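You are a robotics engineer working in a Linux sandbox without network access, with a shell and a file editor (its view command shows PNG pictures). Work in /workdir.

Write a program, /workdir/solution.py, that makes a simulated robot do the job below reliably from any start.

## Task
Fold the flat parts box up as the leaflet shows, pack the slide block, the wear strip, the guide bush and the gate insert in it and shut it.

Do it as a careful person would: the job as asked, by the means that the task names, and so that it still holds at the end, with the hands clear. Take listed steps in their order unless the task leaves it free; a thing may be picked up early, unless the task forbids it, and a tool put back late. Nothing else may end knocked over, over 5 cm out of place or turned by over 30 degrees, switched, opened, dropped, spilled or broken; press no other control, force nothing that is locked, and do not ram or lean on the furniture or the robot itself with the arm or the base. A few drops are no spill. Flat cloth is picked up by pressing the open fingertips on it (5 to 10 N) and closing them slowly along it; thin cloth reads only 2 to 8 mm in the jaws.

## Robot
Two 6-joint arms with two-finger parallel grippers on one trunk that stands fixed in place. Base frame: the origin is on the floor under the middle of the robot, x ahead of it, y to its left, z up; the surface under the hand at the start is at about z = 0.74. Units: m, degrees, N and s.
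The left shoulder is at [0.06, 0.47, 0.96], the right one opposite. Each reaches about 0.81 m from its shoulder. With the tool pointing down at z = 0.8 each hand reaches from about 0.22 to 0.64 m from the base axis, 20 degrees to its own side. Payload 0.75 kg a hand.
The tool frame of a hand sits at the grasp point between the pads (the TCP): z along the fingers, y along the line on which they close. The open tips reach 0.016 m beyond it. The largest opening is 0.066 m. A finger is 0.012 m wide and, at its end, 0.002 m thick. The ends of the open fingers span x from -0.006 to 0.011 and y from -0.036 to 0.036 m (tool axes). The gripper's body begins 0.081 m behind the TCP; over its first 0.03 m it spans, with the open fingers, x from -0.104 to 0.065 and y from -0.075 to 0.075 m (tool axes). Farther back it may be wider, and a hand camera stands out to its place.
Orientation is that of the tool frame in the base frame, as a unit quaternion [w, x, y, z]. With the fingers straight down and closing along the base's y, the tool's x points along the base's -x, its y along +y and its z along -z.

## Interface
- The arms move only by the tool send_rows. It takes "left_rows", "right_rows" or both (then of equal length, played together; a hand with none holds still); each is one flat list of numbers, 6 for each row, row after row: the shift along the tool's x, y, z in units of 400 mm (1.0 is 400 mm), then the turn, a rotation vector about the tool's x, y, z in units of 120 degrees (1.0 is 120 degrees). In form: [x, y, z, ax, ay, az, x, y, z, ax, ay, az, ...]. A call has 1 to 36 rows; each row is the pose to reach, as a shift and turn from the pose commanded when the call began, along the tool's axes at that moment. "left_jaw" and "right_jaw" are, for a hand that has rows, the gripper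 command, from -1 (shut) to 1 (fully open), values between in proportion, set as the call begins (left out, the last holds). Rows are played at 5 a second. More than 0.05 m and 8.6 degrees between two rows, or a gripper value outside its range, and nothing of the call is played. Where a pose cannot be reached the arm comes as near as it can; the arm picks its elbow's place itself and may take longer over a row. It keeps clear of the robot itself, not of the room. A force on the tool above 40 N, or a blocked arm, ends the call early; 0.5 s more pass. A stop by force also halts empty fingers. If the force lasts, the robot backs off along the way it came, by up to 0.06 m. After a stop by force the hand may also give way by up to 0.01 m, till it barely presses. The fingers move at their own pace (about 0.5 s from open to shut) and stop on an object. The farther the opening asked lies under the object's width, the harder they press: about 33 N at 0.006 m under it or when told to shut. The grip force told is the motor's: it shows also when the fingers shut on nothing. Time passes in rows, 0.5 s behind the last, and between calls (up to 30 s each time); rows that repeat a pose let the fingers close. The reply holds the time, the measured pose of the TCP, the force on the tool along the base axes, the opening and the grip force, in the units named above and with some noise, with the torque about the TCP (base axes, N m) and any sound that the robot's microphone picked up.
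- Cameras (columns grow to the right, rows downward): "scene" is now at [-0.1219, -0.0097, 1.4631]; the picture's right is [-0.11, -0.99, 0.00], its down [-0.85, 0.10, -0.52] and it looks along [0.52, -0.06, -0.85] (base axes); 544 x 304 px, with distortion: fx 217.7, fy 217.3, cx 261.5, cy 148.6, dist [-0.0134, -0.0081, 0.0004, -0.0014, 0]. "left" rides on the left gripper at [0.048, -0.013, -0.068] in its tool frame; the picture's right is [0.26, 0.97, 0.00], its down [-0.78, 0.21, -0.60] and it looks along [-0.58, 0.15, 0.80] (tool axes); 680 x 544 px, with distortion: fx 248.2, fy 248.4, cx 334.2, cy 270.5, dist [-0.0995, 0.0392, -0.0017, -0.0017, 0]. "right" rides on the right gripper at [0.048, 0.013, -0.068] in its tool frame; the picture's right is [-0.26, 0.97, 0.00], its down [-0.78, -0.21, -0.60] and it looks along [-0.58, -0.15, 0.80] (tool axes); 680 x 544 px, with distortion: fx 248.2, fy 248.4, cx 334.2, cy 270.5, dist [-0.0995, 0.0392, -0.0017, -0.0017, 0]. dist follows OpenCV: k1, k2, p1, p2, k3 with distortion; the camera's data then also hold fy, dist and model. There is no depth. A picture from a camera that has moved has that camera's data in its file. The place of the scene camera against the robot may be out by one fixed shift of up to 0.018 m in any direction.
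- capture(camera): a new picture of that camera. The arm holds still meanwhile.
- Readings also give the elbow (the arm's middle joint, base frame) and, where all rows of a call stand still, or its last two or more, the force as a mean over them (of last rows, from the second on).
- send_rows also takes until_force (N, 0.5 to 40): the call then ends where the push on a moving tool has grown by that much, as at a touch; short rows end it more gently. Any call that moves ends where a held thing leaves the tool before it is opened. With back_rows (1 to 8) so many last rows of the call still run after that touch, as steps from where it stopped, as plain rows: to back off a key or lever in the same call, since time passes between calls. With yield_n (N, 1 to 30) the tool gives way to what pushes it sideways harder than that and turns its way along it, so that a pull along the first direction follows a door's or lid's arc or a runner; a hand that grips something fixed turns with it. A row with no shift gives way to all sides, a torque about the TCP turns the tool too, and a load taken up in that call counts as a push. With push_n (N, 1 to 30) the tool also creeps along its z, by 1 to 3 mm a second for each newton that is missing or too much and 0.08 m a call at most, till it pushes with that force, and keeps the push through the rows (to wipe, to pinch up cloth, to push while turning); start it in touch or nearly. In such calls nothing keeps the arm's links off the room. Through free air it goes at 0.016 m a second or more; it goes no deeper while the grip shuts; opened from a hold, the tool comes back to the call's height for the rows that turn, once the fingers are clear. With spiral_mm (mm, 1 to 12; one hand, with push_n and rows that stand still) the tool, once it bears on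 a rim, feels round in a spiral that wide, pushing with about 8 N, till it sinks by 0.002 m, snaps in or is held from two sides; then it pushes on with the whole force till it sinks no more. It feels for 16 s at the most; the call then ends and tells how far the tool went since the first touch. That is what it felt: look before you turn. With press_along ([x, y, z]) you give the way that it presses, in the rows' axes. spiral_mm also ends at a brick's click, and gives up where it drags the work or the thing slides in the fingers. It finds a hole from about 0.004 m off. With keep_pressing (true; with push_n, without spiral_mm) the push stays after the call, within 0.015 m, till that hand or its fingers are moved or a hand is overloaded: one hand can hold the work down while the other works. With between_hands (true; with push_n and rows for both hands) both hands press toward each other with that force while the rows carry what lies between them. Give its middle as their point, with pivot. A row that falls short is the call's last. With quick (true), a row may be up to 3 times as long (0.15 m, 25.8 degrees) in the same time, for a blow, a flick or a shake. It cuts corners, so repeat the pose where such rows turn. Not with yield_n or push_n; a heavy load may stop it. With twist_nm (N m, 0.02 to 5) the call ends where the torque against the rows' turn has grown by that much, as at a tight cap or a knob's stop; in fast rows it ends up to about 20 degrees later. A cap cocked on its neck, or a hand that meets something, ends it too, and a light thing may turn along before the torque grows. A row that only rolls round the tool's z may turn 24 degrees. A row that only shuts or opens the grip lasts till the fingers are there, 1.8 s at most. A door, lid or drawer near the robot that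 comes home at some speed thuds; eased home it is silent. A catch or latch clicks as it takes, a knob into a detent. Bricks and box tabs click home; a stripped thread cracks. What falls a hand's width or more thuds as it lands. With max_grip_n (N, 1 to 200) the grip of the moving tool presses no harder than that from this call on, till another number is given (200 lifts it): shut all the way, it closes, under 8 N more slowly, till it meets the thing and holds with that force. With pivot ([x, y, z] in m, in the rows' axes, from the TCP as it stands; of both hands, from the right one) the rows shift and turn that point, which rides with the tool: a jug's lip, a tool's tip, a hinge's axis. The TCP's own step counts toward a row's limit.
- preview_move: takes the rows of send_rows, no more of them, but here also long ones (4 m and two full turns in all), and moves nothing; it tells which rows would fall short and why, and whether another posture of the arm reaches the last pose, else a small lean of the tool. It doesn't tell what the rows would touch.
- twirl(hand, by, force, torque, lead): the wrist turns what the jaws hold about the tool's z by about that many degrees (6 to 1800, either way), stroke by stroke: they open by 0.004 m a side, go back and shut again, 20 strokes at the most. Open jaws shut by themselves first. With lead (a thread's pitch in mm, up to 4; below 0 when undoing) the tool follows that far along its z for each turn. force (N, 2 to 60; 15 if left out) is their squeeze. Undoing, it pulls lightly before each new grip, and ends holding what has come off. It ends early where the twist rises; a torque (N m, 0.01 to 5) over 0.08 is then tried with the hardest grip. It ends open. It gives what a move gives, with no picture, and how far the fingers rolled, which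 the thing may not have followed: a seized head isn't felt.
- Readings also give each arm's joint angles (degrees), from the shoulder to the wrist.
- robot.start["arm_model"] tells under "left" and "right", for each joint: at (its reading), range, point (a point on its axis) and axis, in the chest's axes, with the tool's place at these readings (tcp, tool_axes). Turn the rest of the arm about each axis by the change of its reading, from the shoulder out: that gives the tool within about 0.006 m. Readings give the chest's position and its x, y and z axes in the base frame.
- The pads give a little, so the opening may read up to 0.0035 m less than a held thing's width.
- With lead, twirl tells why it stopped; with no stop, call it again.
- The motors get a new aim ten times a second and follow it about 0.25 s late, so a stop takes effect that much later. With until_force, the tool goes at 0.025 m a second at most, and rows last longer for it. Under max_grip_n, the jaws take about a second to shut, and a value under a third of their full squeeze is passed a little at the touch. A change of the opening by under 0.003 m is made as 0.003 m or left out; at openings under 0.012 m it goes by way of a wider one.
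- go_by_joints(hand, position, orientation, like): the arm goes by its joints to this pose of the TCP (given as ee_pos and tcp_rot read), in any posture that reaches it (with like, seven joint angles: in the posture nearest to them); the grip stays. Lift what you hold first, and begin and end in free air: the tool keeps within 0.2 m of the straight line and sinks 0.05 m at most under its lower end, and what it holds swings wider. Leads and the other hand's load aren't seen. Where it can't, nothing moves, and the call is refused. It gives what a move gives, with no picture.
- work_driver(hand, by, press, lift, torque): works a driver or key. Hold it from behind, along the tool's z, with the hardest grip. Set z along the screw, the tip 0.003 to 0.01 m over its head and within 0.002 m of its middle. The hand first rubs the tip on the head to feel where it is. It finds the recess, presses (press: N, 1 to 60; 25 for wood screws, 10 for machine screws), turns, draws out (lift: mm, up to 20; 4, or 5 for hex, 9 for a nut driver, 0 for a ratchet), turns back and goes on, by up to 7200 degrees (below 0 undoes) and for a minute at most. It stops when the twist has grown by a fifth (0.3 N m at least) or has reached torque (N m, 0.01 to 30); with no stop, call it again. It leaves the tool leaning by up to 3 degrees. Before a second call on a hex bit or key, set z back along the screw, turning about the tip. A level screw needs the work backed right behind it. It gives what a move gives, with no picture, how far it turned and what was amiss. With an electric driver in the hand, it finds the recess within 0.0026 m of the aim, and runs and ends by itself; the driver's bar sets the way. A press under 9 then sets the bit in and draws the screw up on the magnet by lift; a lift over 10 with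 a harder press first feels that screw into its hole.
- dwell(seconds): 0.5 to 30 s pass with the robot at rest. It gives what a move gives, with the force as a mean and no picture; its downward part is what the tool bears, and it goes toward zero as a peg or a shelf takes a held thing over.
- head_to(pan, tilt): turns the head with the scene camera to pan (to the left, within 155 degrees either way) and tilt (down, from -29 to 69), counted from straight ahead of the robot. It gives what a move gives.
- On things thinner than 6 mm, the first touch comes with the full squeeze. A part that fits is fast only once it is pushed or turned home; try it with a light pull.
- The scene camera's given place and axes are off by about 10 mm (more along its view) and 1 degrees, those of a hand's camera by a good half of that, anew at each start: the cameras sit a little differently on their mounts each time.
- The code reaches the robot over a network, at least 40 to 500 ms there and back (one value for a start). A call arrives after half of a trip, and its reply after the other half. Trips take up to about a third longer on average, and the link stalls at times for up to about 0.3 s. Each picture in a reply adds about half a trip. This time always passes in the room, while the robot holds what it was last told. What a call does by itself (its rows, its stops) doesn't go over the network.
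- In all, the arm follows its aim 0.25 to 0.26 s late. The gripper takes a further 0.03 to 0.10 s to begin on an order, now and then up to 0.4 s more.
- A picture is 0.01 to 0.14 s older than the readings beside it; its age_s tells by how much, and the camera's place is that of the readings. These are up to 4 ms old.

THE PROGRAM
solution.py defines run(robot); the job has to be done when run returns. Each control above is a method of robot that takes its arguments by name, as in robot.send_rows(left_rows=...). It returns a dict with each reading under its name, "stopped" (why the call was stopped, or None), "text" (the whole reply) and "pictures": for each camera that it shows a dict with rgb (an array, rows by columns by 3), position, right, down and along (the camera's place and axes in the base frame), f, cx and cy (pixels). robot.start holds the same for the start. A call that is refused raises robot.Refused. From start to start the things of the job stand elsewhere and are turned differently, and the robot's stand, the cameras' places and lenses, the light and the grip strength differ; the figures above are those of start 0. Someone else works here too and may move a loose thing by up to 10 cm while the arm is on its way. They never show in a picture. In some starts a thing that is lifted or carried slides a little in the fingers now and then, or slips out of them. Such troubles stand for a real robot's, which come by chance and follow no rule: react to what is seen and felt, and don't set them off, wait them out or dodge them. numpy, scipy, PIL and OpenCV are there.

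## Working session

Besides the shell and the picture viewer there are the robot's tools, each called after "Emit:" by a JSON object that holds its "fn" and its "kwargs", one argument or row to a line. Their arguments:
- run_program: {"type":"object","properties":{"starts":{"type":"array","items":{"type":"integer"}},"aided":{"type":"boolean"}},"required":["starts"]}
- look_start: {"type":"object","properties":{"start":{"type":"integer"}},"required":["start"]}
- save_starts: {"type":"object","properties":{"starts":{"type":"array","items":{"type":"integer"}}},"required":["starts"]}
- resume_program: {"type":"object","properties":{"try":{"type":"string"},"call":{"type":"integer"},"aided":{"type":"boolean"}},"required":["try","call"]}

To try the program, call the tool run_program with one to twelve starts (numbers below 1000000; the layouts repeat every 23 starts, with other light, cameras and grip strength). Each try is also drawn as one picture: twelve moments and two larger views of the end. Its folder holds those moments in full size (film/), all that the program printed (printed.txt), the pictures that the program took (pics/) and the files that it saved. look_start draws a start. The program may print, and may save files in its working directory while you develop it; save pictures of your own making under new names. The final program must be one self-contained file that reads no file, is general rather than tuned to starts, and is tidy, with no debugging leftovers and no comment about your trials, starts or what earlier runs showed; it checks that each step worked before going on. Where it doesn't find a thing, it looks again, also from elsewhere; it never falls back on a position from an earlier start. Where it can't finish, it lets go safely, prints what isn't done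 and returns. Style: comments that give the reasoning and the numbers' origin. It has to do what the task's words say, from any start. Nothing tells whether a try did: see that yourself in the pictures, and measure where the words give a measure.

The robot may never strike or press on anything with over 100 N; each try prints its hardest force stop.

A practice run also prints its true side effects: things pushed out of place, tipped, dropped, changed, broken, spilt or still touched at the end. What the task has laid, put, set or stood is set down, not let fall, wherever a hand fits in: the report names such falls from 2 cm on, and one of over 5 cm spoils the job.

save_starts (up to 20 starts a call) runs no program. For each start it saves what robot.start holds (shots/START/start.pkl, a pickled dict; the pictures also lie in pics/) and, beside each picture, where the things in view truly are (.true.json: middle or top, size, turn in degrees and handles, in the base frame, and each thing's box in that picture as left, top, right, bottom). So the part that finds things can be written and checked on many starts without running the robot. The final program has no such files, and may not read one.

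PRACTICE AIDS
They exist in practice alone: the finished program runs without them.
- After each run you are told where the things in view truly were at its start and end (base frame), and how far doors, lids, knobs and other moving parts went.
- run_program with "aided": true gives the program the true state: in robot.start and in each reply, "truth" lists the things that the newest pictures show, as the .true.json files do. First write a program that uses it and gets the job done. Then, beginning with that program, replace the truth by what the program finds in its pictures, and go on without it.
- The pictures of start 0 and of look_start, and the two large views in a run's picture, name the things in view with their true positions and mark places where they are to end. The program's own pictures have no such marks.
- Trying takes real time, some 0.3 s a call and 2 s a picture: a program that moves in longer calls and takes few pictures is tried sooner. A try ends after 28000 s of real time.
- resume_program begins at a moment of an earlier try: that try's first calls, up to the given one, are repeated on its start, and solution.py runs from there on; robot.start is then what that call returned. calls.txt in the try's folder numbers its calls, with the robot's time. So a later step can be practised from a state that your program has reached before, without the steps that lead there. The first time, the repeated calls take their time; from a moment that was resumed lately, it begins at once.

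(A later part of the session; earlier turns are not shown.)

```bash
cd /workdir && cat src/a_head.py src/b_box.py src/d_arm.py
```

```text
import re

import numpy as np
import cv2
from scipy.ndimage import map_coordinates
from scipy.spatial.transform import Rotation

MM = 0.001
DEG = np.pi / 180
X, Y, Z = np.eye(3)
TABLE = 0.74


class GiveUp(Exception):
    """The job cannot be finished; the text says why."""


class Mishap(Exception):
    """A move did not go as planned; the step is looked at and tried again."""


# ---------------------------------------------------------------- rigid motions
def unit(v):
    v = np.asarray(v, float)
    return v / np.linalg.norm(v)


def turn(rotvec):
    """Rotation matrix of a rotation vector (Rodrigues)."""
    x, y, z = rotvec
    a = (x * x + y * y + z * z) ** 0.5
    if a < 1e-12:
        return np.eye(3)
    K = np.array([[0, -z, y], [z, 0, -x], [-y, x, 0]]) / a
    return np.eye(3) + np.sin(a) * K + (1 - np.cos(a)) * K @ K


def rotvec_of(R):
    return Rotation.from_matrix(R).as_rotvec()


def pose(R=None, p=(0, 0, 0)):
    T = np.eye(4)
    T[:3, :3] = np.eye(3) if R is None else R
    T[:3, 3] = p
    return T


def inverse(T):
    return pose(T[:3, :3].T, -T[:3, :3].T @ T[:3, 3])


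def carry(T, points):
    return np.asarray(points, float) @ T[:3, :3].T + T[:3, 3]


def nudge(v):
    """Pose of a small shift v[:3] and turn v[3:]."""
    return pose(turn(v[3:]), v[:3])


def about(point, rotvec):
    """Turn about an axis through a point."""
    R = turn(rotvec)
    return pose(R, point - R @ point)


def axes(z, y):
    """Tool axes with the fingers along z, closing as nearly along y as that allows."""
    z = unit(z)
    y = unit(y - z * np.dot(y, z))
    return np.column_stack([np.cross(y, z), y, z])


def wrap(angle):
    return (angle + np.pi) % (2 * np.pi) - np.pi


def least_squares(residuals, x, steps=4, h=1e-5):
    """Gauss-Newton; returns the solution and its covariance."""
    x = np.array(x, float)
    for _ in range(steps):
        r = residuals(x)
        J = np.column_stack([(residuals(x + h * e) - r) / h for e in np.eye(len(x))])
        covariance = np.linalg.inv(J.T @ J)
        x -= covariance @ J.T @ r
    return x, covariance


# ---------------------------------------------------------------- the box
# Box axes: origin on the table under the floor's middle, X to the box's right, Y toward the
# lid. The die-cut outline (mm) was measured on rectified pictures of the flat blank.
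CARD = 2.8 * MM


def both_sides(points):
    """Whole outline from its right half."""
    return points + [(-x, y) for x, y in points[::-1]]


# name: parent, direction away from the crease, the crease's distance along it, convex pieces
PANELS = {
    "floor": (None, None, 0, [both_sides([(91.4, -71.4), (91.4, 71.4)])]),
    "front": ("floor", -Y, 71.4, [both_sides([(91.8, -120.4), (91.8, -71.4)])]),
    "top": ("front", -Y, 120.4, [both_sides([(87.7, -127.4), (87.7, -120.4)])]),
    "inner": ("top", -Y, 127.4, [both_sides([(84.6, -172.5), (87.7, -127.4)])] + [
        [(s * 34, -175.4), (s * 66, -175.4), (s * 68, -172.5), (s * 32, -172.5)] for s in (1, -1)]),
    "back": ("floor", Y, 71.4, [both_sides([(91.4, 71.4), (91.4, 120.4)])]),
    "lid": ("back", Y, 120.4, [both_sides([(87, 120.4), (87, 253.2)])]),
    "flap": ("lid", Y, 253.2, [both_sides([(81, 253.2), (71, 294)])]),
}
SIDES = {"right": 1, "left": -1}
for _name, _s in SIDES.items():
    for _panel, _parent, _out, _crease, _outline in (
        ("side", "floor", _s * X, 91.4, [(91.4, -68.1), (140.7, -68.1), (140.7, 68.1), (91.4, 68.1)]),
        ("front ear", _name + " side", -Y, 68,
         [(94.5, -127.2), (128.6, -127.2), (138.8, -107), (138.8, -68), (94.5, -68)]),
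        ("back ear", _name + " side", Y, 68,
         [(94.5, 68), (138.8, 68), (138.8, 104.4), (128.8, 124), (94.5, 124)]),
        ("wing", "lid", _s * X, 87,
         [(87, 126), (96, 128.4), (106.4, 136.6), (117.3, 151.3), (127.8, 171), (127.8, 230.3), (87, 246.7)]),
    ):
        PANELS[f"{_name} {_panel}"] = (_parent, _out, _crease, [[(_s * x, y) for x, y in _outline]])
CREASES = list(PANELS)[1:]
SLOTS = [[(s * 31.8, -66.8), (s * 68.3, -66.8), (s * 68.3, -62.3), (s * 31.8, -62.3)] for s in (1, -1)]


def crease_line(name):
    """A point on a crease and its axis in the flat blank; a positive turn folds inward."""
    _, out, distance, _ = PANELS[name]
    return out * distance * MM + Z * CARD / 2, np.cross(out, Z)


class Box:
    """Where the box stands and how far each crease is folded (radians)."""

    def __init__(self, x, y, yaw, folds=None):
        self.x, self.y, self.yaw = x, y, yaw
        self.folds = dict.fromkeys(CREASES, 0.0)
        self.folds.update(folds or {})

    def changed(self, folds=None, shift=(0, 0, 0)):
        return Box(self.x + shift[0], self.y + shift[1], self.yaw + shift[2], {**self.folds, **(folds or {})})

    @property
    def frame(self):
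        return pose(turn(Z * self.yaw), (self.x, self.y, TABLE))

    def bent(self, **degrees):
        return self.changed({name.replace("_", " "): angle * DEG for name, angle in degrees.items()})

    def panel_poses(self):
        """For each panel, the motion that takes flat-blank coordinates to the base frame."""
        poses = {"floor": self.frame}
        for name in CREASES:
            point, axis = crease_line(name)
            poses[name] = poses[PANELS[name][0]] @ about(point, axis * self.folds[name])
        return poses

    def rims(self, panels=PANELS):
        poses = self.panel_poses()
        return np.vstack([carry(poses[name], RIMS[name][0]) for name in panels])


def blend(a, b, share):
    """A box part of the way from one state to another."""
    return a.changed({n: a.folds[n] + share * (b.folds[n] - a.folds[n]) for n in CREASES},
                     share * np.array([b.x - a.x, b.y - a.y, wrap(b.yaw - a.yaw)]))


def panel_length(name):
    _, out, distance, pieces = PANELS[name]
    return (max(np.dot(corner, out[:2]) for corner in pieces[0]) - distance) * MM


def family(name):
    """A panel and all that hangs on it."""
    return [name] + [n for child in CREASES if PANELS[child][0] == name for n in family(child)]


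def anticlockwise(outline):
    P = np.array(outline, float) * MM
    Q = np.roll(P, -1, 0)
    return P if np.sum(P[:, 0] * Q[:, 1] - P[:, 1] * Q[:, 0]) > 0 else P[::-1]


NOTHING, CUT, OUTER, WHITE = range(4)


def prism(name, outline):
    """Planes n.p <= d of a convex piece of card, and what each shows: a face, a fold or a cut edge."""
    P = anticlockwise(outline)
    E = np.roll(P, -1, 0) - P
    N = np.column_stack([E[:, 1], -E[:, 0], 0 * E[:, 0]]) / np.linalg.norm(E, axis=1)[:, None]
    creases = [PANELS[n][1:3] for n in CREASES if name in (n, PANELS[n][0])]
    creased = [any(abs(middle @ out[:2] / MM - distance) < 0.3 for out, distance in creases) for middle in P + E / 2]
    return np.vstack([Z, -Z, N]), np.r_[CARD, 0, np.sum(N[:, :2] * P, 1)], np.r_[WHITE, OUTER, np.where(creased, OUTER, CUT)]


def rim_points(outlines, spacing=4 * MM):
    """Points on both rims of the cut edges, with the edge's direction."""
    points, directions = [], []
    for outline in outlines:
        P = anticlockwise(outline)
        for a, b in zip(P, np.roll(P, -1, 0)):
            n = max(1, int(np.linalg.norm(b - a) / spacing))
            for z in (CARD, 0):
                points += [np.r_[a + (b - a) * (k + 0.5) / n, z] for k in range(n)]
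                directions += [np.r_[unit(b - a), 0]] * n
    return np.array(points), np.array(directions)


PRISMS = [(name, *prism(name, piece)) for name in PANELS for piece in PANELS[name][3]]
RIMS = {name: rim_points(PANELS[name][3] + (SLOTS if name == "floor" else [])) for name in PANELS}


def cast_rays(poses, origin, rays):
    """What each ray from the origin meets first on the box, and how far away."""
    kind = np.full(len(rays), NOTHING)
    depth = np.full(len(rays), np.inf)
    for name, normals, offsets, kinds in PRISMS:
        T = poses[name]
        o, d = T[:3, :3].T @ (origin - T[:3, 3]), rays @ T[:3, :3]
        rate = d @ normals.T
        rate[np.abs(rate) < 1e-9] = 1e-9
        t = (offsets - normals @ o) / rate
        entries = np.where(rate < 0, t, -np.inf)
        entry, leave = entries.max(1), np.where(rate > 0, t, np.inf).min(1)
        hit = (entry < leave) & (entry > 0) & (entry < depth)
        # The outside is white too, but it looks so only where it faces the ceiling's light.
        face = np.where((kinds == OUTER) & (normals @ T[2, :3] > 0.3), WHITE, kinds)[entries.argmax(1)]
        if name == "floor":
            at = (o + d * np.where(hit, entry, 0)[:, None]) / MM
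            (x0, y0), _, (x1, y1), _ = SLOTS[0]
            face[(np.abs(at[:, 0]) > x0) & (np.abs(at[:, 0]) < x1) & (at[:, 1] > y0) & (at[:, 1] < y1)] = CUT
        kind[hit], depth[hit] = face[hit], entry[hit]
    return kind, depth

# ---------------------------------------------------------------- the arms
# Link sizes and joint ranges follow from robot.start["arm_model"].
UPPER_ARM, ELBOW_SET, FOREARM, HAND = 0.3059, 11.31 * DEG, 0.300, 0.1997
RANGES = np.radians([[-175, 175], [-104, 70], [2, 178], [-175, 175], [-105, 126], [-175, 175]])
# Friction leaves each joint this far short of its aim, and gravity pulls it this far beyond it
# for each metre that the hand stands out from it (aim against reading, over free moves).
DEAD_BAND = np.radians([0.1, 0.75, 0.35, 0.17, 0.25, 0.17])
SAG = np.radians([0, 2.5, 1.7, 1.0, 1.0, 0])
# The servos' stiffness (N m a radian), from the readings while pressing on the table.
STIFFNESS = np.array([43, 265, 227, 10.4, 37, 10.4])
# The robot's own deck overhangs the table, and the arms stop 30 mm short of it (mapped with preview_move).
DECK_EDGE, DECK_TOP, DECK_GAP = 0.15, 0.82, 30 * MM
OPEN = 66 * MM
FULL_GRIP = 200
LONGEST_ROW = (45 * MM, 8 * DEG)
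# Middle of a fingertip's end in tool axes, the jaws shut; the end is 10 mm wide.
TIP = np.array([3.2, 0, 16]) * MM


def finger(side, opening=OPEN):
    """End of the inner face of the finger on the tool's +y (1) or -y (-1) side."""
    return TIP + Y * side * opening / 2


def placed(point, R, at=TIP):
    """Tool pose with axes R that brings the tool point `at` to a point."""
    return pose(R, point - R @ at)


def raised(T, height):
    return pose(None, Z * height) @ T


def backed(T, distance):
    return T @ pose(None, -Z * distance)


def heading(angle):
    return np.array([np.cos(angle), np.sin(angle), 0])


def leaning(tilt, toward, y):
    """Tool axes with the hand leaning from upright toward a level direction."""
    return axes(-Z * np.cos(tilt) - unit(toward) * np.sin(tilt), y)


# Corners of the gripper's body and of the wrist behind it, from the robot's description.
BODY = np.array([(x, y, z) for x in (-0.104, 0.065) for y in (-0.075, 0.075) for z in (-0.081, -0.111)]
                + [(x, y, -HAND) for x in (-0.04, 0.04) for y in (-0.04, 0.04)])


def hand_balls(T, opening):
    """The hand as spheres (centres, radii): slide rail, brackets, wrist and the tapering fingers."""
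    balls = [(0, y, -100, 26) for y in (-50, -25, 0, 25, 50)] + [(-50, 0, -110, 30), (-78, 0, -110, 30), (45, 0, -88, 25)]
    balls += [(0, 0, z, 40) for z in (-140, -180, -220)]
    balls += [(x, s * (opening / MM / 2 + r), z, r) for s in (1, -1)
              for x, z, r in ((3, 10, 4), (2, -5, 8), (0, -25, 13), (0, -50, 18), (0, -70, 20))]
    balls = np.array(balls) * MM
    return carry(T, balls[:, :3]), balls[:, 3]


OPEN_HAND = hand_balls(np.eye(4), OPEN)


def deck_room(T):
    centres = carry(T, OPEN_HAND[0])
    return (np.hypot((centres[:, 0] - DECK_EDGE).clip(0), (centres[:, 2] - DECK_TOP).clip(0)) - OPEN_HAND[1]).min() - DECK_GAP


def clearance(T, opening, points):
    centres, radii = hand_balls(T, opening)
    return (np.linalg.norm(centres[:, None] - points, axis=2) - radii[:, None]).min()


class Push:
    """A tool pose in which the tool point `at` also presses with a force (N, base axes)."""

    def __init__(self, T, force=(0, 0, 0), at=TIP):
        self.T, self.force, self.at = T, np.asarray(force, float), at


def between(A, B, share):
    return pose(A[:3, :3] @ turn(share * rotvec_of(A[:3, :3].T @ B[:3, :3])), A[:3, 3] + share * (B[:3, 3] - A[:3, 3]))


def apart(A, B):
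    return np.linalg.norm(A[:3, 3] - B[:3, 3]), np.linalg.norm(rotvec_of(A[:3, :3].T @ B[:3, :3]))


def line(A, B, step=10 * MM):
    """Poses from just after A to B, a step (or 0.6 degrees for each of its mm) apart."""
    shift, angle = apart(A, B)
    n = int(max(shift / step, angle / min(7 * DEG, step * 10)) + 0.999) or 1
    return [between(A, B, k / n) for k in range(1, n + 1)]


class Arm:
    """One arm: its kinematics, what calibration found, and what it was last told."""

    def __init__(self, name):
        self.name = name
        self.side = 1 if name == "left" else -1
        self.shoulder = np.array([0.06, 0.47 * self.side, 0.96])
        g = self.side
        view = np.column_stack([[0.256 * g, 0.9667, 0], [-0.7757, 0.2055 * g, -0.5968], [-0.577, 0.1526 * g, 0.8024]])
        self.mount = pose(Rotation.from_matrix(view).as_matrix(), [0.0475, -0.0127 * g, -0.0673])
        self.zero_errors = np.zeros(6)   # true joint angles less their readings
        self.mount_error = np.zeros(6)
        self.lead = np.zeros(6)          # how far the aim is set ahead, against friction
        self.trim = np.zeros(6)
        self.told = self.goal = self.aim = self.aim_joints = self.joints = self.read_pose = self.force = self.width = None

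    def forward(self, q):
        g = -self.side
        R = turn(Z * g * q[0])
        elbow = self.shoulder + R @ turn(Y * (q[1] + ELBOW_SET)) @ Z * UPPER_ARM
        R = R @ turn(Y * (q[1] + q[2]))
        wrist = elbow + R[:, 2] * FOREARM
        R = R @ turn(Z * g * q[3]) @ turn(Y * q[4]) @ turn(Z * g * q[5])
        return pose(R, wrist + R[:, 2] * HAND)

    def jacobian(self, q, at):
        """Shift of a tool point (rows 0 to 2) and turn of the tool (3 to 5) for each joint."""
        T = self.forward(q)
        moved = [self.forward(q + 1e-4 * e) for e in np.eye(6)]
        return np.column_stack([np.r_[carry(M, at) - carry(T, at), rotvec_of(M[:3, :3] @ T[:3, :3].T)] for M in moved]) / 1e-4

    def give(self, push, direction):
        """How far (m) a newton along a direction moves the pressing point against the servos."""
        return np.sum((direction @ self.jacobian(self.solve(push.T), push.at)[:3]) ** 2 / STIFFNESS)

    def solve(self, T):
        """True joint angles for a tool pose, elbow up and wrist bent down; None if out of reach."""
        g = -self.side
        w = T[:3, 3] - T[:3, 2] * HAND - self.shoulder
        d = np.linalg.norm(w)
        if not 0.1 < d < UPPER_ARM + FOREARM - 0.2 * MM:
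            return None
        heading, pitch = np.arctan2(w[1], w[0]), np.arctan2(np.hypot(w[0], w[1]), w[2])
        q2 = pitch - np.arccos((UPPER_ARM ** 2 + d * d - FOREARM ** 2) / (2 * UPPER_ARM * d)) - ELBOW_SET
        q3 = pitch + np.arccos((FOREARM ** 2 + d * d - UPPER_ARM ** 2) / (2 * FOREARM * d)) - q2
        M = (turn(Z * heading) @ turn(Y * (q2 + q3))).T @ T[:3, :3]
        return np.array([g * heading, q2, q3, g * np.arctan2(M[1, 2], M[0, 2]), np.arccos(np.clip(M[2, 2], -1, 1)),
                         g * np.arctan2(M[2, 1], -M[2, 0])])

    def ease(self, T):
        """How far (radians) a pose keeps from the joints' stops, the stretched elbow and wrist, and the deck (2 mm a degree)."""
        q = self.solve(T)
        if q is None:
            return -1.0
        q = q - self.zero_errors
        return min((q - RANGES[:, 0]).min(), (RANGES[:, 1] - q).min(), q[2] - 22 * DEG, q[4] - 8 * DEG,
                   deck_room(self.forward(q)) * DEG / (2 * MM))

    def path_ease(self, path):
        """The least ease along a path; none if a joint would have to flip on the way."""
        ease = min(self.ease(T) for T in path)
        if ease > 0 and np.abs(np.diff([self.solve(T) for T in path], axis=0)).max() > 150 * DEG:
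            return -1.0
        return ease

    def read(self, reply):
        w, x, y, z = reply[self.name + "_tcp_rot"]
        self.read_pose = pose(Rotation.from_quat([x, y, z, w]).as_matrix(), reply[self.name + "_ee_pos"])
        self.joints = np.radians(np.delete(reply[self.name + "_joint angles"], 2))
        self.force = np.array(reply.get(self.name + "_mean force", reply[self.name + "_force"]))
        self.width = reply[self.name + "_width"]

    def corrected(self, joints, read_pose, zero_errors):
        return self.forward(joints + zero_errors) @ inverse(self.forward(joints)) @ read_pose

    @property
    def tool(self):
        """Where the tool truly is."""
        return self.corrected(self.joints, self.read_pose, self.zero_errors)

    @property
    def camera(self):
        return self.tool @ self.mount @ nudge(self.mount_error)

    def lag(self, at=TIP):
        """From where a tool point is to where it was sent."""
        return carry(self.aim, at) - carry(self.tool, at)

    def restart(self):
        """Drop the last aim and go on from where the hand stands."""
        self.aim, self.aim_joints = self.tool, self.joints + self.zero_errors
        self.goal, self.lead, self.trim = Push(self.aim), np.zeros(6), np.zeros(6)

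    def order_for(self, goal):
        """The pose to ask for so that the tool, coming from its last aim, truly gets to a pose or Push."""
        self.goal = goal if isinstance(goal, Push) else Push(goal)
        T = self.goal.T
        q = self.solve(T)
        if q is None:
            raise Mishap(f"the {self.name} hand cannot reach {np.round(T[:3, 3], 3)}")
        if self.aim_joints is not None:
            self.lead = np.clip(self.lead + 4 * (q - self.aim_joints), -DEAD_BAND, DEAD_BAND)
        self.aim, self.aim_joints = T, q
        levers = -self.jacobian(q, -0.09 * Z)[2]
        strain = self.goal.force @ self.jacobian(q, self.goal.at)[:3] / STIFFNESS
        # Pressing down takes the arm's weight off its joints, and with it part of their friction.
        lead = self.lead * np.clip(1 + self.goal.force[2] / 40, 0.5, 1)
        return self.forward(q - self.zero_errors - SAG * levers + strain + lead + self.trim)

    def correct(self, at):
        """Shift the joints' aims by what the readings still lack; a degree counts as a millimetre."""
        tool = self.tool
        weights = np.r_[[1 / MM] * 3, [1 / DEG] * 3]
        J = self.jacobian(self.aim_joints, at) * weights[:, None]
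        miss = np.r_[carry(self.aim, at) - carry(tool, at), rotvec_of(self.aim[:3, :3] @ tool[:3, :3].T)] * weights
        lack = np.linalg.solve(J.T @ J + np.eye(6) / DEG ** 2, J.T @ miss)
        off = np.abs(lack) * np.linalg.norm(J, axis=0) > 0.4
        pulling = self.lead * np.sign(lack) > 0.5 * DEAD_BAND
        self.trim = np.clip(self.trim + lack * (off & pulling), -1.5 * DEG, 1.5 * DEG)
        self.lead = np.where(off & ~pulling, DEAD_BAND * np.sign(lack), self.lead)


class Hands:
    """Sends the moves of both arms and keeps their readings."""

    def __init__(self, robot):
        self.robot = robot
        self.left, self.right = self.arms = Arm("left"), Arm("right")
        self.clicks = 0
        self.take(robot.start)
        for arm in self.arms:
            arm.told = arm.read_pose
            arm.restart()

    def take(self, reply):
        self.reply = reply
        self.clicks += reply["text"].count("click")
        for arm in self.arms:
            arm.read(reply)

    def send(self, control, arm, order, **call):
        """Make a call that ends at the pose `order`, and keep track of the pose that the robot counts the next rows from."""
        try:
            self.take(control(**call))
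        except self.robot.Refused as refusal:
            arm.restart()
            raise Mishap(f"refused: {refusal}")
        arm.told, stopped = order, self.reply["stopped"]
        if stopped or "out of reach" in self.reply["text"]:
            log('   STOP', news(self.reply))  #DBG
            # A stop makes both hands hold where they stand; a pose out of reach, only the one.
            for each in self.arms if stopped else [arm]:
                each.told = each.read_pose
            arm.restart()
            raise Mishap(stopped or "out of reach")

    def go(self, arm, T):
        """Travel through free air, by the joints."""
        arm.trim = np.zeros(6)
        order = arm.order_for(T)
        x, y, z, w = Rotation.from_matrix(order[:3, :3]).as_quat()
        self.send(self.robot.go_by_joints, arm, order, hand=arm.name, position=order[:3, 3].tolist(), orientation=[w, x, y, z],
                  like=np.insert(np.degrees(arm.aim_joints), 2, 0).tolist())

    def play(self, arm, path, jaw=None, **options):
        """Play tool poses or Pushes at five a second; the jaws get their new opening as the first begins."""
        orders = [arm.told]
        try:
            for goal in path:
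                last, new = orders[-1], arm.order_for(goal)
                n = 1 + int(max(np.divide(apart(last, new), LONGEST_ROW)))
                orders += [between(last, new, (i + 1) / n) for i in range(n)]
        except Mishap:
            arm.restart()
            raise
        if jaw is not None:
            options[arm.name + "_jaw"] = float(np.clip(2 * jaw / OPEN - 1, -1, 1))
        for first in range(1, len(orders), 36):
            steps = [inverse(arm.told) @ order for order in orders[first:first + 36]]
            options[arm.name + "_rows"] = [float(r) for T in steps for r in (*T[:3, 3] / 0.4, *rotvec_of(T[:3, :3]) / (120 * DEG))]
            self.send(self.robot.send_rows, arm, orders[first + len(steps) - 1], **options)

    def slide(self, arm, path, **options):
        """Like play, where card is meant to slide out of the jaws: the robot's stop for that is passed over."""
        for _ in range(2):
            try:
                return self.play(arm, path, **options)
            except Mishap as why:
                row = re.search(r"row (\d+).*left the tool", str(why))
                if not row:
                    raise
                path = path[min(int(row[1]), len(path)) - 1:]
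                other = self.left if arm is self.right else self.right
                self.play(other, [other.goal])
        self.play(arm, path, **options)

    def move(self, arm, *poses, step=10 * MM, **options):
        """Straight lines through the poses."""
        path = [arm.aim]
        for T in poses:
            path += line(path[-1], T, step)
        self.play(arm, path[1:], **options)

    def set_jaws(self, arm, opening, squeeze=FULL_GRIP):
        self.play(arm, [arm.goal], opening, max_grip_n=squeeze)

    def settle(self, arm, at=TIP, within=1.2 * MM):
        """In free air: work off what friction has left of the last move."""
        for _ in range(4):
            if np.linalg.norm(arm.lag(at)) < within:
                break
            arm.correct(at)
            self.play(arm, [arm.aim])

    def look(self, arm):
        """A picture from a hand; opening the jaws clears the view and lets the arm come to rest."""
        self.set_jaws(arm, OPEN)
        view = View(self.robot.capture(camera=arm.name)["pictures"][arm.name])
        view.camera = arm.camera
        keep(self, view, arm.name)  #DBG
        return view
```

```bash
cd /workdir && cat src/n_job.py
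```

```text
# ---------------------------------------------------------------- the job
# Where the box best stands for each step (x, y, yaw). Flat panels are prised up with their crease
# pointing at the right shoulder, as the wrist can lean both ways only about that line; the roll
# and the packing need the box within the left arm's reach too.
FOR_SIDES, FOR_FRONT, FOR_ROLL = (0.335, -0.30, -66), (0.37, -0.27, -150), (0.365, -0.17, -83)
FOR_WINGS, FOR_FLAP, FOR_PACKING = (0.31, -0.335, -65), (0.33, -0.19, -156), (0.33, -0.10, -155)
EARS = {"right front ear": FOR_SIDES, "left front ear": FOR_FRONT, "right back ear": FOR_FRONT, "left back ear": FOR_FRONT}
GOOD_FIT = 0.7   # share of the borders found: the right pose finds 0.8 or more, a wrong one under half
AS_IT_WAS = ({},)


class Job:
    def __init__(self, robot):
        self.hands = Hands(robot)
        self.box = self.bench = None
        self.views = []   # pictures of the box since it was last touched
        self.parts = {}   # where each part was last seen
        self.scene_error = np.eye(4)
        self.stumbled = False   # whether the last attempt ended in a mishap

    # ---- seeing
    def scene(self):
        view = View(self.hands.robot.capture(camera="scene")["pictures"]["scene"])
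        view.camera = view.camera @ self.scene_error
        height, width = view.hidden.shape
        deck = np.vstack([view.project([(NEAR_LIMIT, y, TABLE) for y in np.linspace(0.6, -0.8, 15)]), (width, height), (0, height)])
        view.hidden |= cv2.fillPoly(np.zeros((height, width), np.uint8), [deck.astype(np.int32)], 1) > 0
        keep(self.hands, view, 'scene')  #DBG
        return view

    def park(self, *arms):
        for arm in arms:
            if apart(arm.aim, PARK[arm.name])[0] > 20 * MM:
                self.hands.go(arm, PARK[arm.name])

    def survey(self):
        """Find the blank, calibrate on it, and map the free table. It must lie still through all of it."""
        hands = self.hands
        for pan, tilt in ((-15, 54), (-15, 54), (-35, 50), (5, 50)):
            try:
                self.park(*hands.arms)
                hands.take(hands.robot.head_to(pan=pan, tilt=tilt))
                before = search_box(self.scene(), Box(0, 0, 0))
                if before.fit < SPOTTED:
                    continue
                self.box = calibrate(hands, before)
                scene = self.scene()
                after = search_box(scene, before)
                if after.fit < SPOTTED or moved(before, after):
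                    continue
                given = scene.camera
                scene.camera = self.box.frame @ inverse(after.frame) @ given
                align_camera(scene, self.box, 10 * MM, 3 * MM)
                self.scene_error = inverse(given) @ scene.camera
                calibrated(self)  #DBG
                self.look_over()
                self.bench = Bench([scene, self.scene()], self.box)
                return
            except Mishap as why:
                print("looking again:", why)
                self.let_go()
        raise GiveUp("the flat box was not found")

    def fits(self, slack, outcomes=AS_IT_WAS, least=GOOD_FIT, doubt=3 * DEG):
        """Fit each outcome to the newest pictures and keep the best, if it agrees with them."""
        box = max((follow(self.views[-3:], self.box, outcome, slack) for outcome in outcomes), key=lambda box: box.support)
        box = judged(self, box, outcomes, least)  #DBG
        good = box.fit > least and box.doubt < doubt
        self.box = box if good else self.box
        return good

    def take_overviews(self, outcomes, count):
        arm, box = self.hands.right, self.box
        target = (box.rims(["floor", "lid"]).mean(0) + box.rims(list(outcomes[0]) or ["floor"]).mean(0)) / 2
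        for _ in range(count):
            self.hands.go(arm, overview(arm, target, box.frame[:3, 1], 0.31, self.views[-2:]))
            self.views.append(self.hands.look(arm))

    def search_table(self, outcomes):
        self.park(*self.hands.arms)
        scene = self.scene()
        shapes = [self.box.changed({name: np.mean(angles) * DEG for name, angles in outcome.items()}) for outcome in outcomes]
        found = max((search_box(scene, shape, self.bench) for shape in shapes), key=lambda box: box.fit)
        if found.fit > SPOTTED:
            self.box = Box(found.x, found.y, found.yaw, self.box.folds)

    def look_over(self, outcomes=AS_IT_WAS, count=2, least=GOOD_FIT):
        """Find the box after it was touched. If it is not as expected, look from elsewhere, then allow
        for knocks to any standing panel, then search the table."""
        self.take_overviews(outcomes, count)
        if self.fits(24 * MM, outcomes, least):
            return
        self.views = self.views[-count:]
        self.take_overviews(outcomes, 1)
        if self.fits(40 * MM, outcomes, least):
            return
        locked = family("front") + upright_sides(self.box) if self.angle("front") > 84 else []
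        loose = {name: (int(self.angle(name)) - 30, int(self.angle(name)) + 30) for name in CREASES
                 if self.angle(name) > 10 and name not in locked}
        for lost in (False, True):
            if lost:
                self.search_table(outcomes)
            self.views = []
            self.take_overviews(outcomes, 3)
            if (self.fits(40 * MM, outcomes, least - 0.06, np.inf)
                    or self.fits(40 * MM, [{**loose, **outcome} for outcome in outcomes], least - 0.06, np.inf)):
                return
        raise GiveUp("the box cannot be made out")

    def approach(self, T):
        """Bring the right hand over its work, and make sure from there that the box is still where it was."""
        arm, planned = self.hands.right, self.box
        self.hands.go(arm, T)
        self.views.append(self.hands.look(arm))
        if not self.fits(8 * MM):
            self.views = []
            self.look_over()
            self.hands.go(arm, T)
        if moved(planned, self.box):
            raise Mishap("the box has been moved")

    # ---- trying, and trying again
    def let_go(self):
        """Open a little, draw the fingers straight out and rise; the left hand goes home."""
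        hands = self.hands
        for arm in hands.arms:
            for _ in range(3):
                try:
                    arm.restart()
                    if carry(arm.tool, TIP)[2] < TABLE + 0.16:
                        hands.move(arm, raised(arm.aim, 3 * MM), jaw=min(arm.width + 14 * MM, OPEN), max_grip_n=FULL_GRIP)
                        hands.move(arm, backed(arm.aim, 40 * MM), raised(backed(arm.aim, 40 * MM), 60 * MM))
                    if arm is hands.left:
                        self.park(arm)
                    break
                except Mishap as why:
                    print("letting go:", why)

    def attempt(self, action, outcomes=AS_IT_WAS, count=1, least=GOOD_FIT):
        """Do something to the box, then see what has come of it."""
        hands, self.stumbled = self.hands, False
        for step in (action, lambda: None, lambda: None):
            try:
                step()
                self.views = [hands.look(hands.right)]
                return self.look_over(outcomes, count, least)
            except Mishap as why:
                print("mishap:", why)
                log('  MISHAP', why)  #DBG
                self.stumbled = True
                self.let_go()
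        raise GiveUp("the right hand cannot move freely")

    def stand(self, wanted, ease, drift=(0, 0, 0)):
        """Slide the box to where the next step has room and ease, unless it has them already."""
        def slide():
            means = (Tow if upright_sides(self.box) else Drag)(self.hands, self.hands.right, self.bench.route(self.box, place))
            self.approach(means.hover)
            means.run(self.bench.route(self.box, place))
            self.box = place.changed(self.box.folds)

        for _ in range(3):
            place = self.bench.stand(self.box, wanted, ease, drift, not self.stumbled)
            if not moved(self.box, place):
                return
            log(' slide to', bstr(place)[:24])  #DBG
            self.attempt(slide)

    # ---- folding
    def angle(self, name):
        return self.box.folds[name] / DEG

    def prise_up(self, name, along, wanted, ease=lambda box: np.inf):
        """Bring a flat panel to rest at 20 degrees or more, so that a finger fits under its edge."""
        def fork(box):
            return Fork(self.hands, self.hands.right, box, name, along)

        def pump():
            self.approach(fork(self.box).hover)
            working = fork(self.box)
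            try:
                working.pump()
            finally:
                self.box = self.box.changed(shift=working.slid())
                working.leave()

        drift = -PANELS[name][1] * 35 * MM
        for _ in range(6):
            if self.angle(name) >= 20:
                return
            self.stand(wanted, lambda box: min(fork(box).ease, ease(box.changed(shift=box.frame[:3, :3] @ drift))), drift)
            log(' pump', name)  #DBG
            self.attempt(pump, [{name: (-4, 50)}])
        if self.angle(name) < 17:
            raise GiveUp(f"the {name} does not come up")

    def crease(self, name, along, wanted, enough, deepest=136, stages=None):
        """Fold a panel until it rests at `enough` degrees."""
        def grip(box, depth=22 * MM):
            states = [box.changed({name: angle * DEG}) for angle in np.linspace(50, deepest, 4)]
            return edge_grip(self.hands, self.hands.right, name, along, states, depth)

        def bend():
            steep = self.angle(name) > 50
            held = grip(self.box, 13 * MM if steep and stages else 22 * MM)
            self.approach(raised(held.tool(self.box.changed({name: 90 * DEG})), 80 * MM) if steep else held.hover)
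            if steep:
                held.take(self.box, 40 * MM)
                held.check()
            else:
                held.scoop(self.box, self.box.changed({name: max(self.angle(name) + 10, min(self.angle(name) + 27, 55)) * DEG}))
            self.box = held.box
            held.bend(90, 2)
            held.bend(deepest)
            if steep and stages:
                return held.flatten(stages)
            held.bend(0.6 * (deepest - 15) + 6, 1)
            if not stages:
                return held.release(44 * MM)
            held.take_higher(9 * MM)
            held.bend(deepest)
            held.flatten(stages)

        for _ in range(4):
            self.prise_up(name, along, wanted, lambda box: grip(box).ease)
            self.stand(wanted, lambda box: grip(box).ease)
            log(' bend', name)  #DBG
            self.attempt(bend, [{name: (0, 110), **{ear: (-16, 0) for ear in family(name)[1:]}}])
            if self.angle(name) >= enough:
                return
        raise GiveUp(f"the {name} does not stay up")

    def ear(self, name):
        side = PANELS[name][0]

        def grip(box):
            return ear_grip(self.hands, self.hands.right, box, name)

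        def turn_in():
            held = grip(self.box)
            self.approach(held.hover)
            rest, upright = self.box.folds[side], self.box.changed({side: 86 * DEG})
            # The open jaws meet the leaning ear half way; their squeeze then sets the side upright.
            T = held.tool(upright)
            T[:2, 3] += (carry(held.tool(self.box), TIP) - carry(T, TIP))[:2] / 2
            held.take(upright, 44 * MM, T)
            held.check()
            # The box would spin with the ear, unless the side's far end is levered onto the table.
            outward = PANELS[name][1]
            corner = carry(upright.frame, (91.4 * PANELS[side][1] + 68 * outward) * MM)
            held.slant = about(corner, upright.frame[:3, :3] @ np.cross(outward, Z) * 5 * DEG)
            held.bend(45, 0)  #DBG
            log(peek(self.hands, held.arm), held.arm.lag() / MM)  #DBG
            held.bend(110, 0)  #DBG
            log('    ', peek(self.hands, held.arm), held.arm.lag() / MM)  #DBG
            held.bend(163, 0)
            log('    ', peek(self.hands, held.arm), held.arm.lag() / MM)  #DBG
            held.bend(90, 0)
            held.slant = np.eye(4)
            held.release(30 * MM)
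            self.box = held.box.changed({side: rest})

        for _ in range(4):
            if self.angle(name) >= 78:
                return
            self.stand(EARS[name], lambda box: grip(box).ease)
            log(' ear', name)  #DBG
            self.attempt(turn_in, [{name: (-30, 110)}])
        if self.angle(name) < 78:
            raise GiveUp(f"the {name} does not stay in")

    def roll(self):
        hands = self.hands

        def found_again(box, outcome):
            """The wall's spring shoves the box by some millimetres, and each counts for a degree of the wall."""
            self.box, self.views = box, [hands.look(hands.right)]
            self.fits(12 * MM, [outcome])
            return Roll(hands, self.box)

        def roll_over():
            self.approach(Roll(hands, self.box).hover)
            hold = holding_grip(hands, self.box)
            hands.go(hands.left, hold.hover)
            hold.take(self.box, 26 * MM)
            hold.check()
            hold.bring(self.box.bent(left_side=80), 10)
            roll = found_again(hold.box, {})
            if self.angle("front") < 40:
                # Lifting the wall from so low, the finger creeps up onto its top; so it takes the wall a second time.
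                roll.raise_wall(hold)
                roll.let_sink()
                roll = found_again(self.box.bent(front=44, left_side=92), {"front": (24, 60)})
            roll.raise_wall(hold)
            roll = found_again(self.box.bent(front=83, left_side=92, left_front_ear=88, right_front_ear=88), {"front": (74, 92)})
            roll.hook()
            # Leaning inward, the side would rub on the inner wall's end.
            hold.bring(hold.box.bent(left_side=87), 10)
            hands.play(hands.left, [Push(hold.tool(hold.box), -Z * force) for force in (5, 0)])
            hold.release(26 * MM)
            roll.lock()
            self.park(hands.left)
            roll.leave()

        outcomes = [{"front": (10, 70), "top": top} for top in (5, 20, 35)]
        outcomes.append({"front": 90, "top": 80, "inner": 99, "left side": 89, "right side": 89, "left front ear": 90, "right front ear": 90})
        for _ in range(4):
            self.prise_up("front", 0, FOR_FRONT)
            self.stand(FOR_ROLL, lambda box: Roll(hands, box).ease())
            log(' roll')  #DBG
            self.attempt(roll_over, outcomes, count=2)
            # Only its tabs can hold the wall upright: left to itself it springs back to 50 degrees.
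            if self.angle("front") > 84:
                return
        raise GiveUp("the front wall's tabs are not in their slots")

    def raise_back(self):
        """By a wing, bring back wall and lid upright; under the lid's weight they sink back to about 32 degrees."""
        hands, left = self.hands, self.hands.left

        def holds(box):
            """The grip on a wing and, as the empty box would slide rather than bend, a pin on the floor's other half."""
            states = [box] + [box.bent(back=back, lid=0) for back in (45, 89)]
            choice = [(Grip(hands, hands.right, side + " wing", np.array([107 * s, 174, 0]) * MM + Z * CARD / 2, -s * X - Y, states),
                       *floor_pin(left, box, -52 * MM * s)) for side, s in SIDES.items()]
            return max(((min(grip.ease, ease), grip, pin) for grip, ease, pin in choice), key=lambda each: each[0])

        def lift():
            self.approach(holds(self.box)[1].hover)
            _, held, pin = holds(self.box)
            hands.go(left, raised(pin, HOVER))
            hands.move(left, raised(pin, 6 * MM), step=20 * MM, jaw=0)
            hands.play(left, [Push(raised(pin, -0.1 * MM * force), -Z * force) for force in (0, 5, 10, 10)])
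            held.take(self.box, 30 * MM)
            held.check()
            for back in (45, 89, 46):
                held.bring(held.box.bent(back=back, lid=0))
                log('    ', peek(hands, hands.right), hands.right.lag() / MM, 'gap %.0f' % (hand_gap(hands) / MM))  #DBG
            held.release(30 * MM)
            self.box = held.box
            hands.move(left, raised(pin, 10 * MM), raised(backed(pin, 60 * MM), 60 * MM), step=20 * MM)
            self.park(left)

        for further in (0, 15 * MM, 30 * MM, 0):
            self.stand(np.add(FOR_PACKING, (further, 0, 0)), lambda box: min(holds(box)[0], max(packing_ease(left, box), 5 * DEG)))
            log(' lift')  #DBG
            self.attempt(lift, [{"back": (0, 60), "lid": (-10, 20)}])
            if self.angle("back") > 26:
                return
        raise GiveUp("the back wall does not come up")

    # ---- packing and shutting
    def find_part(self, name):
        """Look where the part was last seen, then along the table. A second picture from elsewhere tells its height."""
        hands, left = self.hands, self.hands.left
        targets = [self.parts.pop(name)[:3, 3]] if name in self.parts else []
        targets += [np.array([x, y, TABLE]) for y in (0.15, -0.05, 0.33) for x in (0.42, 0.31, 0.53)] + [self.box.frame[:3, 3]]
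        for target in targets:
            views = []
            while len(views) < 2:
                hands.go(left, overview(left, target, Y, 0.28, views))
                views.append(hands.look(left))
                seen = search_parts(views, target, 0.2, (TABLE + BOARD, TABLE + CARD / 2))
                parted(self, seen)  #DBG
                self.parts.update(seen)
                if name not in seen:
                    break
                target = seen[name][:3, 3]
            else:
                return
        raise GiveUp(f"the {name} was not found")

    def still_there(self, name, arm):
        """Whether a picture from where a hand is shows the part as last known."""
        known = self.parts[name]
        floor = known[2, 3] - PARTS[name][0][2] * MM / 2
        seen = search_parts([self.hands.look(arm)], known[:3, 3], 0.1, (floor,))
        parted(self, seen)  #DBG
        self.parts[name] = seen.get(name, known)
        return name in seen and apart(seen[name], known)[0] < 10 * MM

    def reach_for(self, name):
        """Bring the better placed hand over the part. The grip is planned from that hand's own last picture."""
        hands, arms, sure = self.hands, self.hands.arms, False
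        for _ in range(4):
            transfer = best_transfer(hands, arms, name, self.parts, self.box)
            if transfer is None:
                raise Mishap(f"the {name} and its place are not both within reach")
            arm = transfer.arm
            if arm is hands.right:
                self.park(hands.left)
            if not sure or apart(arm.aim, transfer.hover)[1] > 20 * DEG:
                hands.go(arm, transfer.hover)
            if sure:
                log('  ', arm.name, 'ease %.0f room %.0f w %.0f lean %.0f' % (transfer.ease / DEG, transfer.room / MM, transfer.width / MM, np.degrees(np.arccos(-transfer.pick[2, 2]))))  #DBG
                return transfer
            arms, sure = [arm], self.still_there(name, arm)
        raise Mishap(f"the {name} is not where it was seen")

    def pack(self, name):
        """A part that has slipped into the box is taken up again, so that in the end it has been set down."""
        hands, left = self.hands, self.hands.left
        set_down = False
        for _ in range(8):
            seen = False
            try:
                self.park(hands.right)
                self.find_part(name)
                if set_down and in_place(name, self.parts[name], self.box):
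                    return
                set_down = False
                transfer = self.reach_for(name)
                transfer.run()
                set_down, self.parts[name] = True, transfer.target
                seen = self.still_there(name, transfer.arm)
            except Mishap as why:
                print("mishap:", why)
                log('  MISHAP', why)  #DBG
                self.let_go()
            self.park(left)
            self.views = []
            self.look_over()
            if seen and in_place(name, self.parts[name], self.box):
                return
            if not set_down and packing_ease(left, self.box) < 4 * DEG:
                self.stand(FOR_PACKING, lambda box: packing_ease(left, box))
        raise GiveUp(f"the {name} is not in the box")

    def shut(self):
        hands = self.hands

        def close():
            self.approach(Lid(hands, hands.right, self.box).hover)
            Lid(hands, hands.right, self.box).close()
            self.box = self.box.bent(**outcomes[0])

        # Shut, ajar with the flap behind the wall, or sprung open. An open box also shows most
        # of a shut one's borders, so the fit has to be better than usual.
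        outcomes = [dict(back=88, lid=93, flap=86), dict(back=87, lid=86, flap=86), dict(back=86, lid=79, flap=90),
                    dict(back=(14, 70), lid=(-10, 60), flap=58)]
        self.park(hands.left)
        for _ in range(5):
            if Lid(hands, hands.right, self.box).ease < 4 * DEG:
                self.stand(FOR_PACKING, lambda box: Lid(hands, hands.right, box).ease)
            log(' shut')  #DBG
            self.attempt(close, outcomes, count=3, least=0.82)
            if self.angle("back") + self.angle("lid") > 176:
                return
        raise GiveUp("the lid does not stay shut")

    def steps(self):
        return ([("find the box", self.survey)]
                + [(f"raise the {side} side", lambda side=side: self.crease(side + " side", 0, FOR_SIDES, 78, stages=PRESS_DOWN)) for side in SIDES]
                + [(f"turn the {ear} in", lambda ear=ear: self.ear(ear)) for ear in EARS]
                + [("crease the inner wall", lambda: self.crease("inner", 0, FOR_FRONT, 62, 140)),
                   ("roll the front wall and lock its tabs", self.roll)]
                + [(f"fold the {side} wing", lambda side=side: self.crease(side + " wing", 0.2, FOR_WINGS, 85, stages=PRESS_FLAT)) for side in SIDES]
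                + [("fold the flap", lambda: self.crease("flap", 0, FOR_FLAP, 50, 113)), ("raise the back wall", self.raise_back)]
                + [(f"pack the {name}", lambda name=name: self.pack(name)) for name in PARTS]
                + [("shut the lid", self.shut)])


def moved(a, b):
    return np.hypot(a.x - b.x, a.y - b.y) > 10 * MM or abs(wrap(a.yaw - b.yaw)) > 4 * DEG


def run(robot):
    job = Job(robot)
    job, first = begin(job, robot)  #DBG
    left = job.steps()
    left = left[first:LAST]  #DBG
    try:
        while left:
            checkpoint(job, left[0][0])  #DBG
            left[0][1]()
            left.pop(0)
    except (GiveUp, Mishap) as why:
        print(f"Stopped: {why}. Not done: " + "; ".join(what for what, _ in left) + ".")
        log('GAVE UP', left[0][0], why)  #DBG
        job.let_go()
    try:
        job.park(*job.hands.arms)
    except Mishap as why:
        print("The hands could not go home:", why)
    finish(job, left)  #DBG
```

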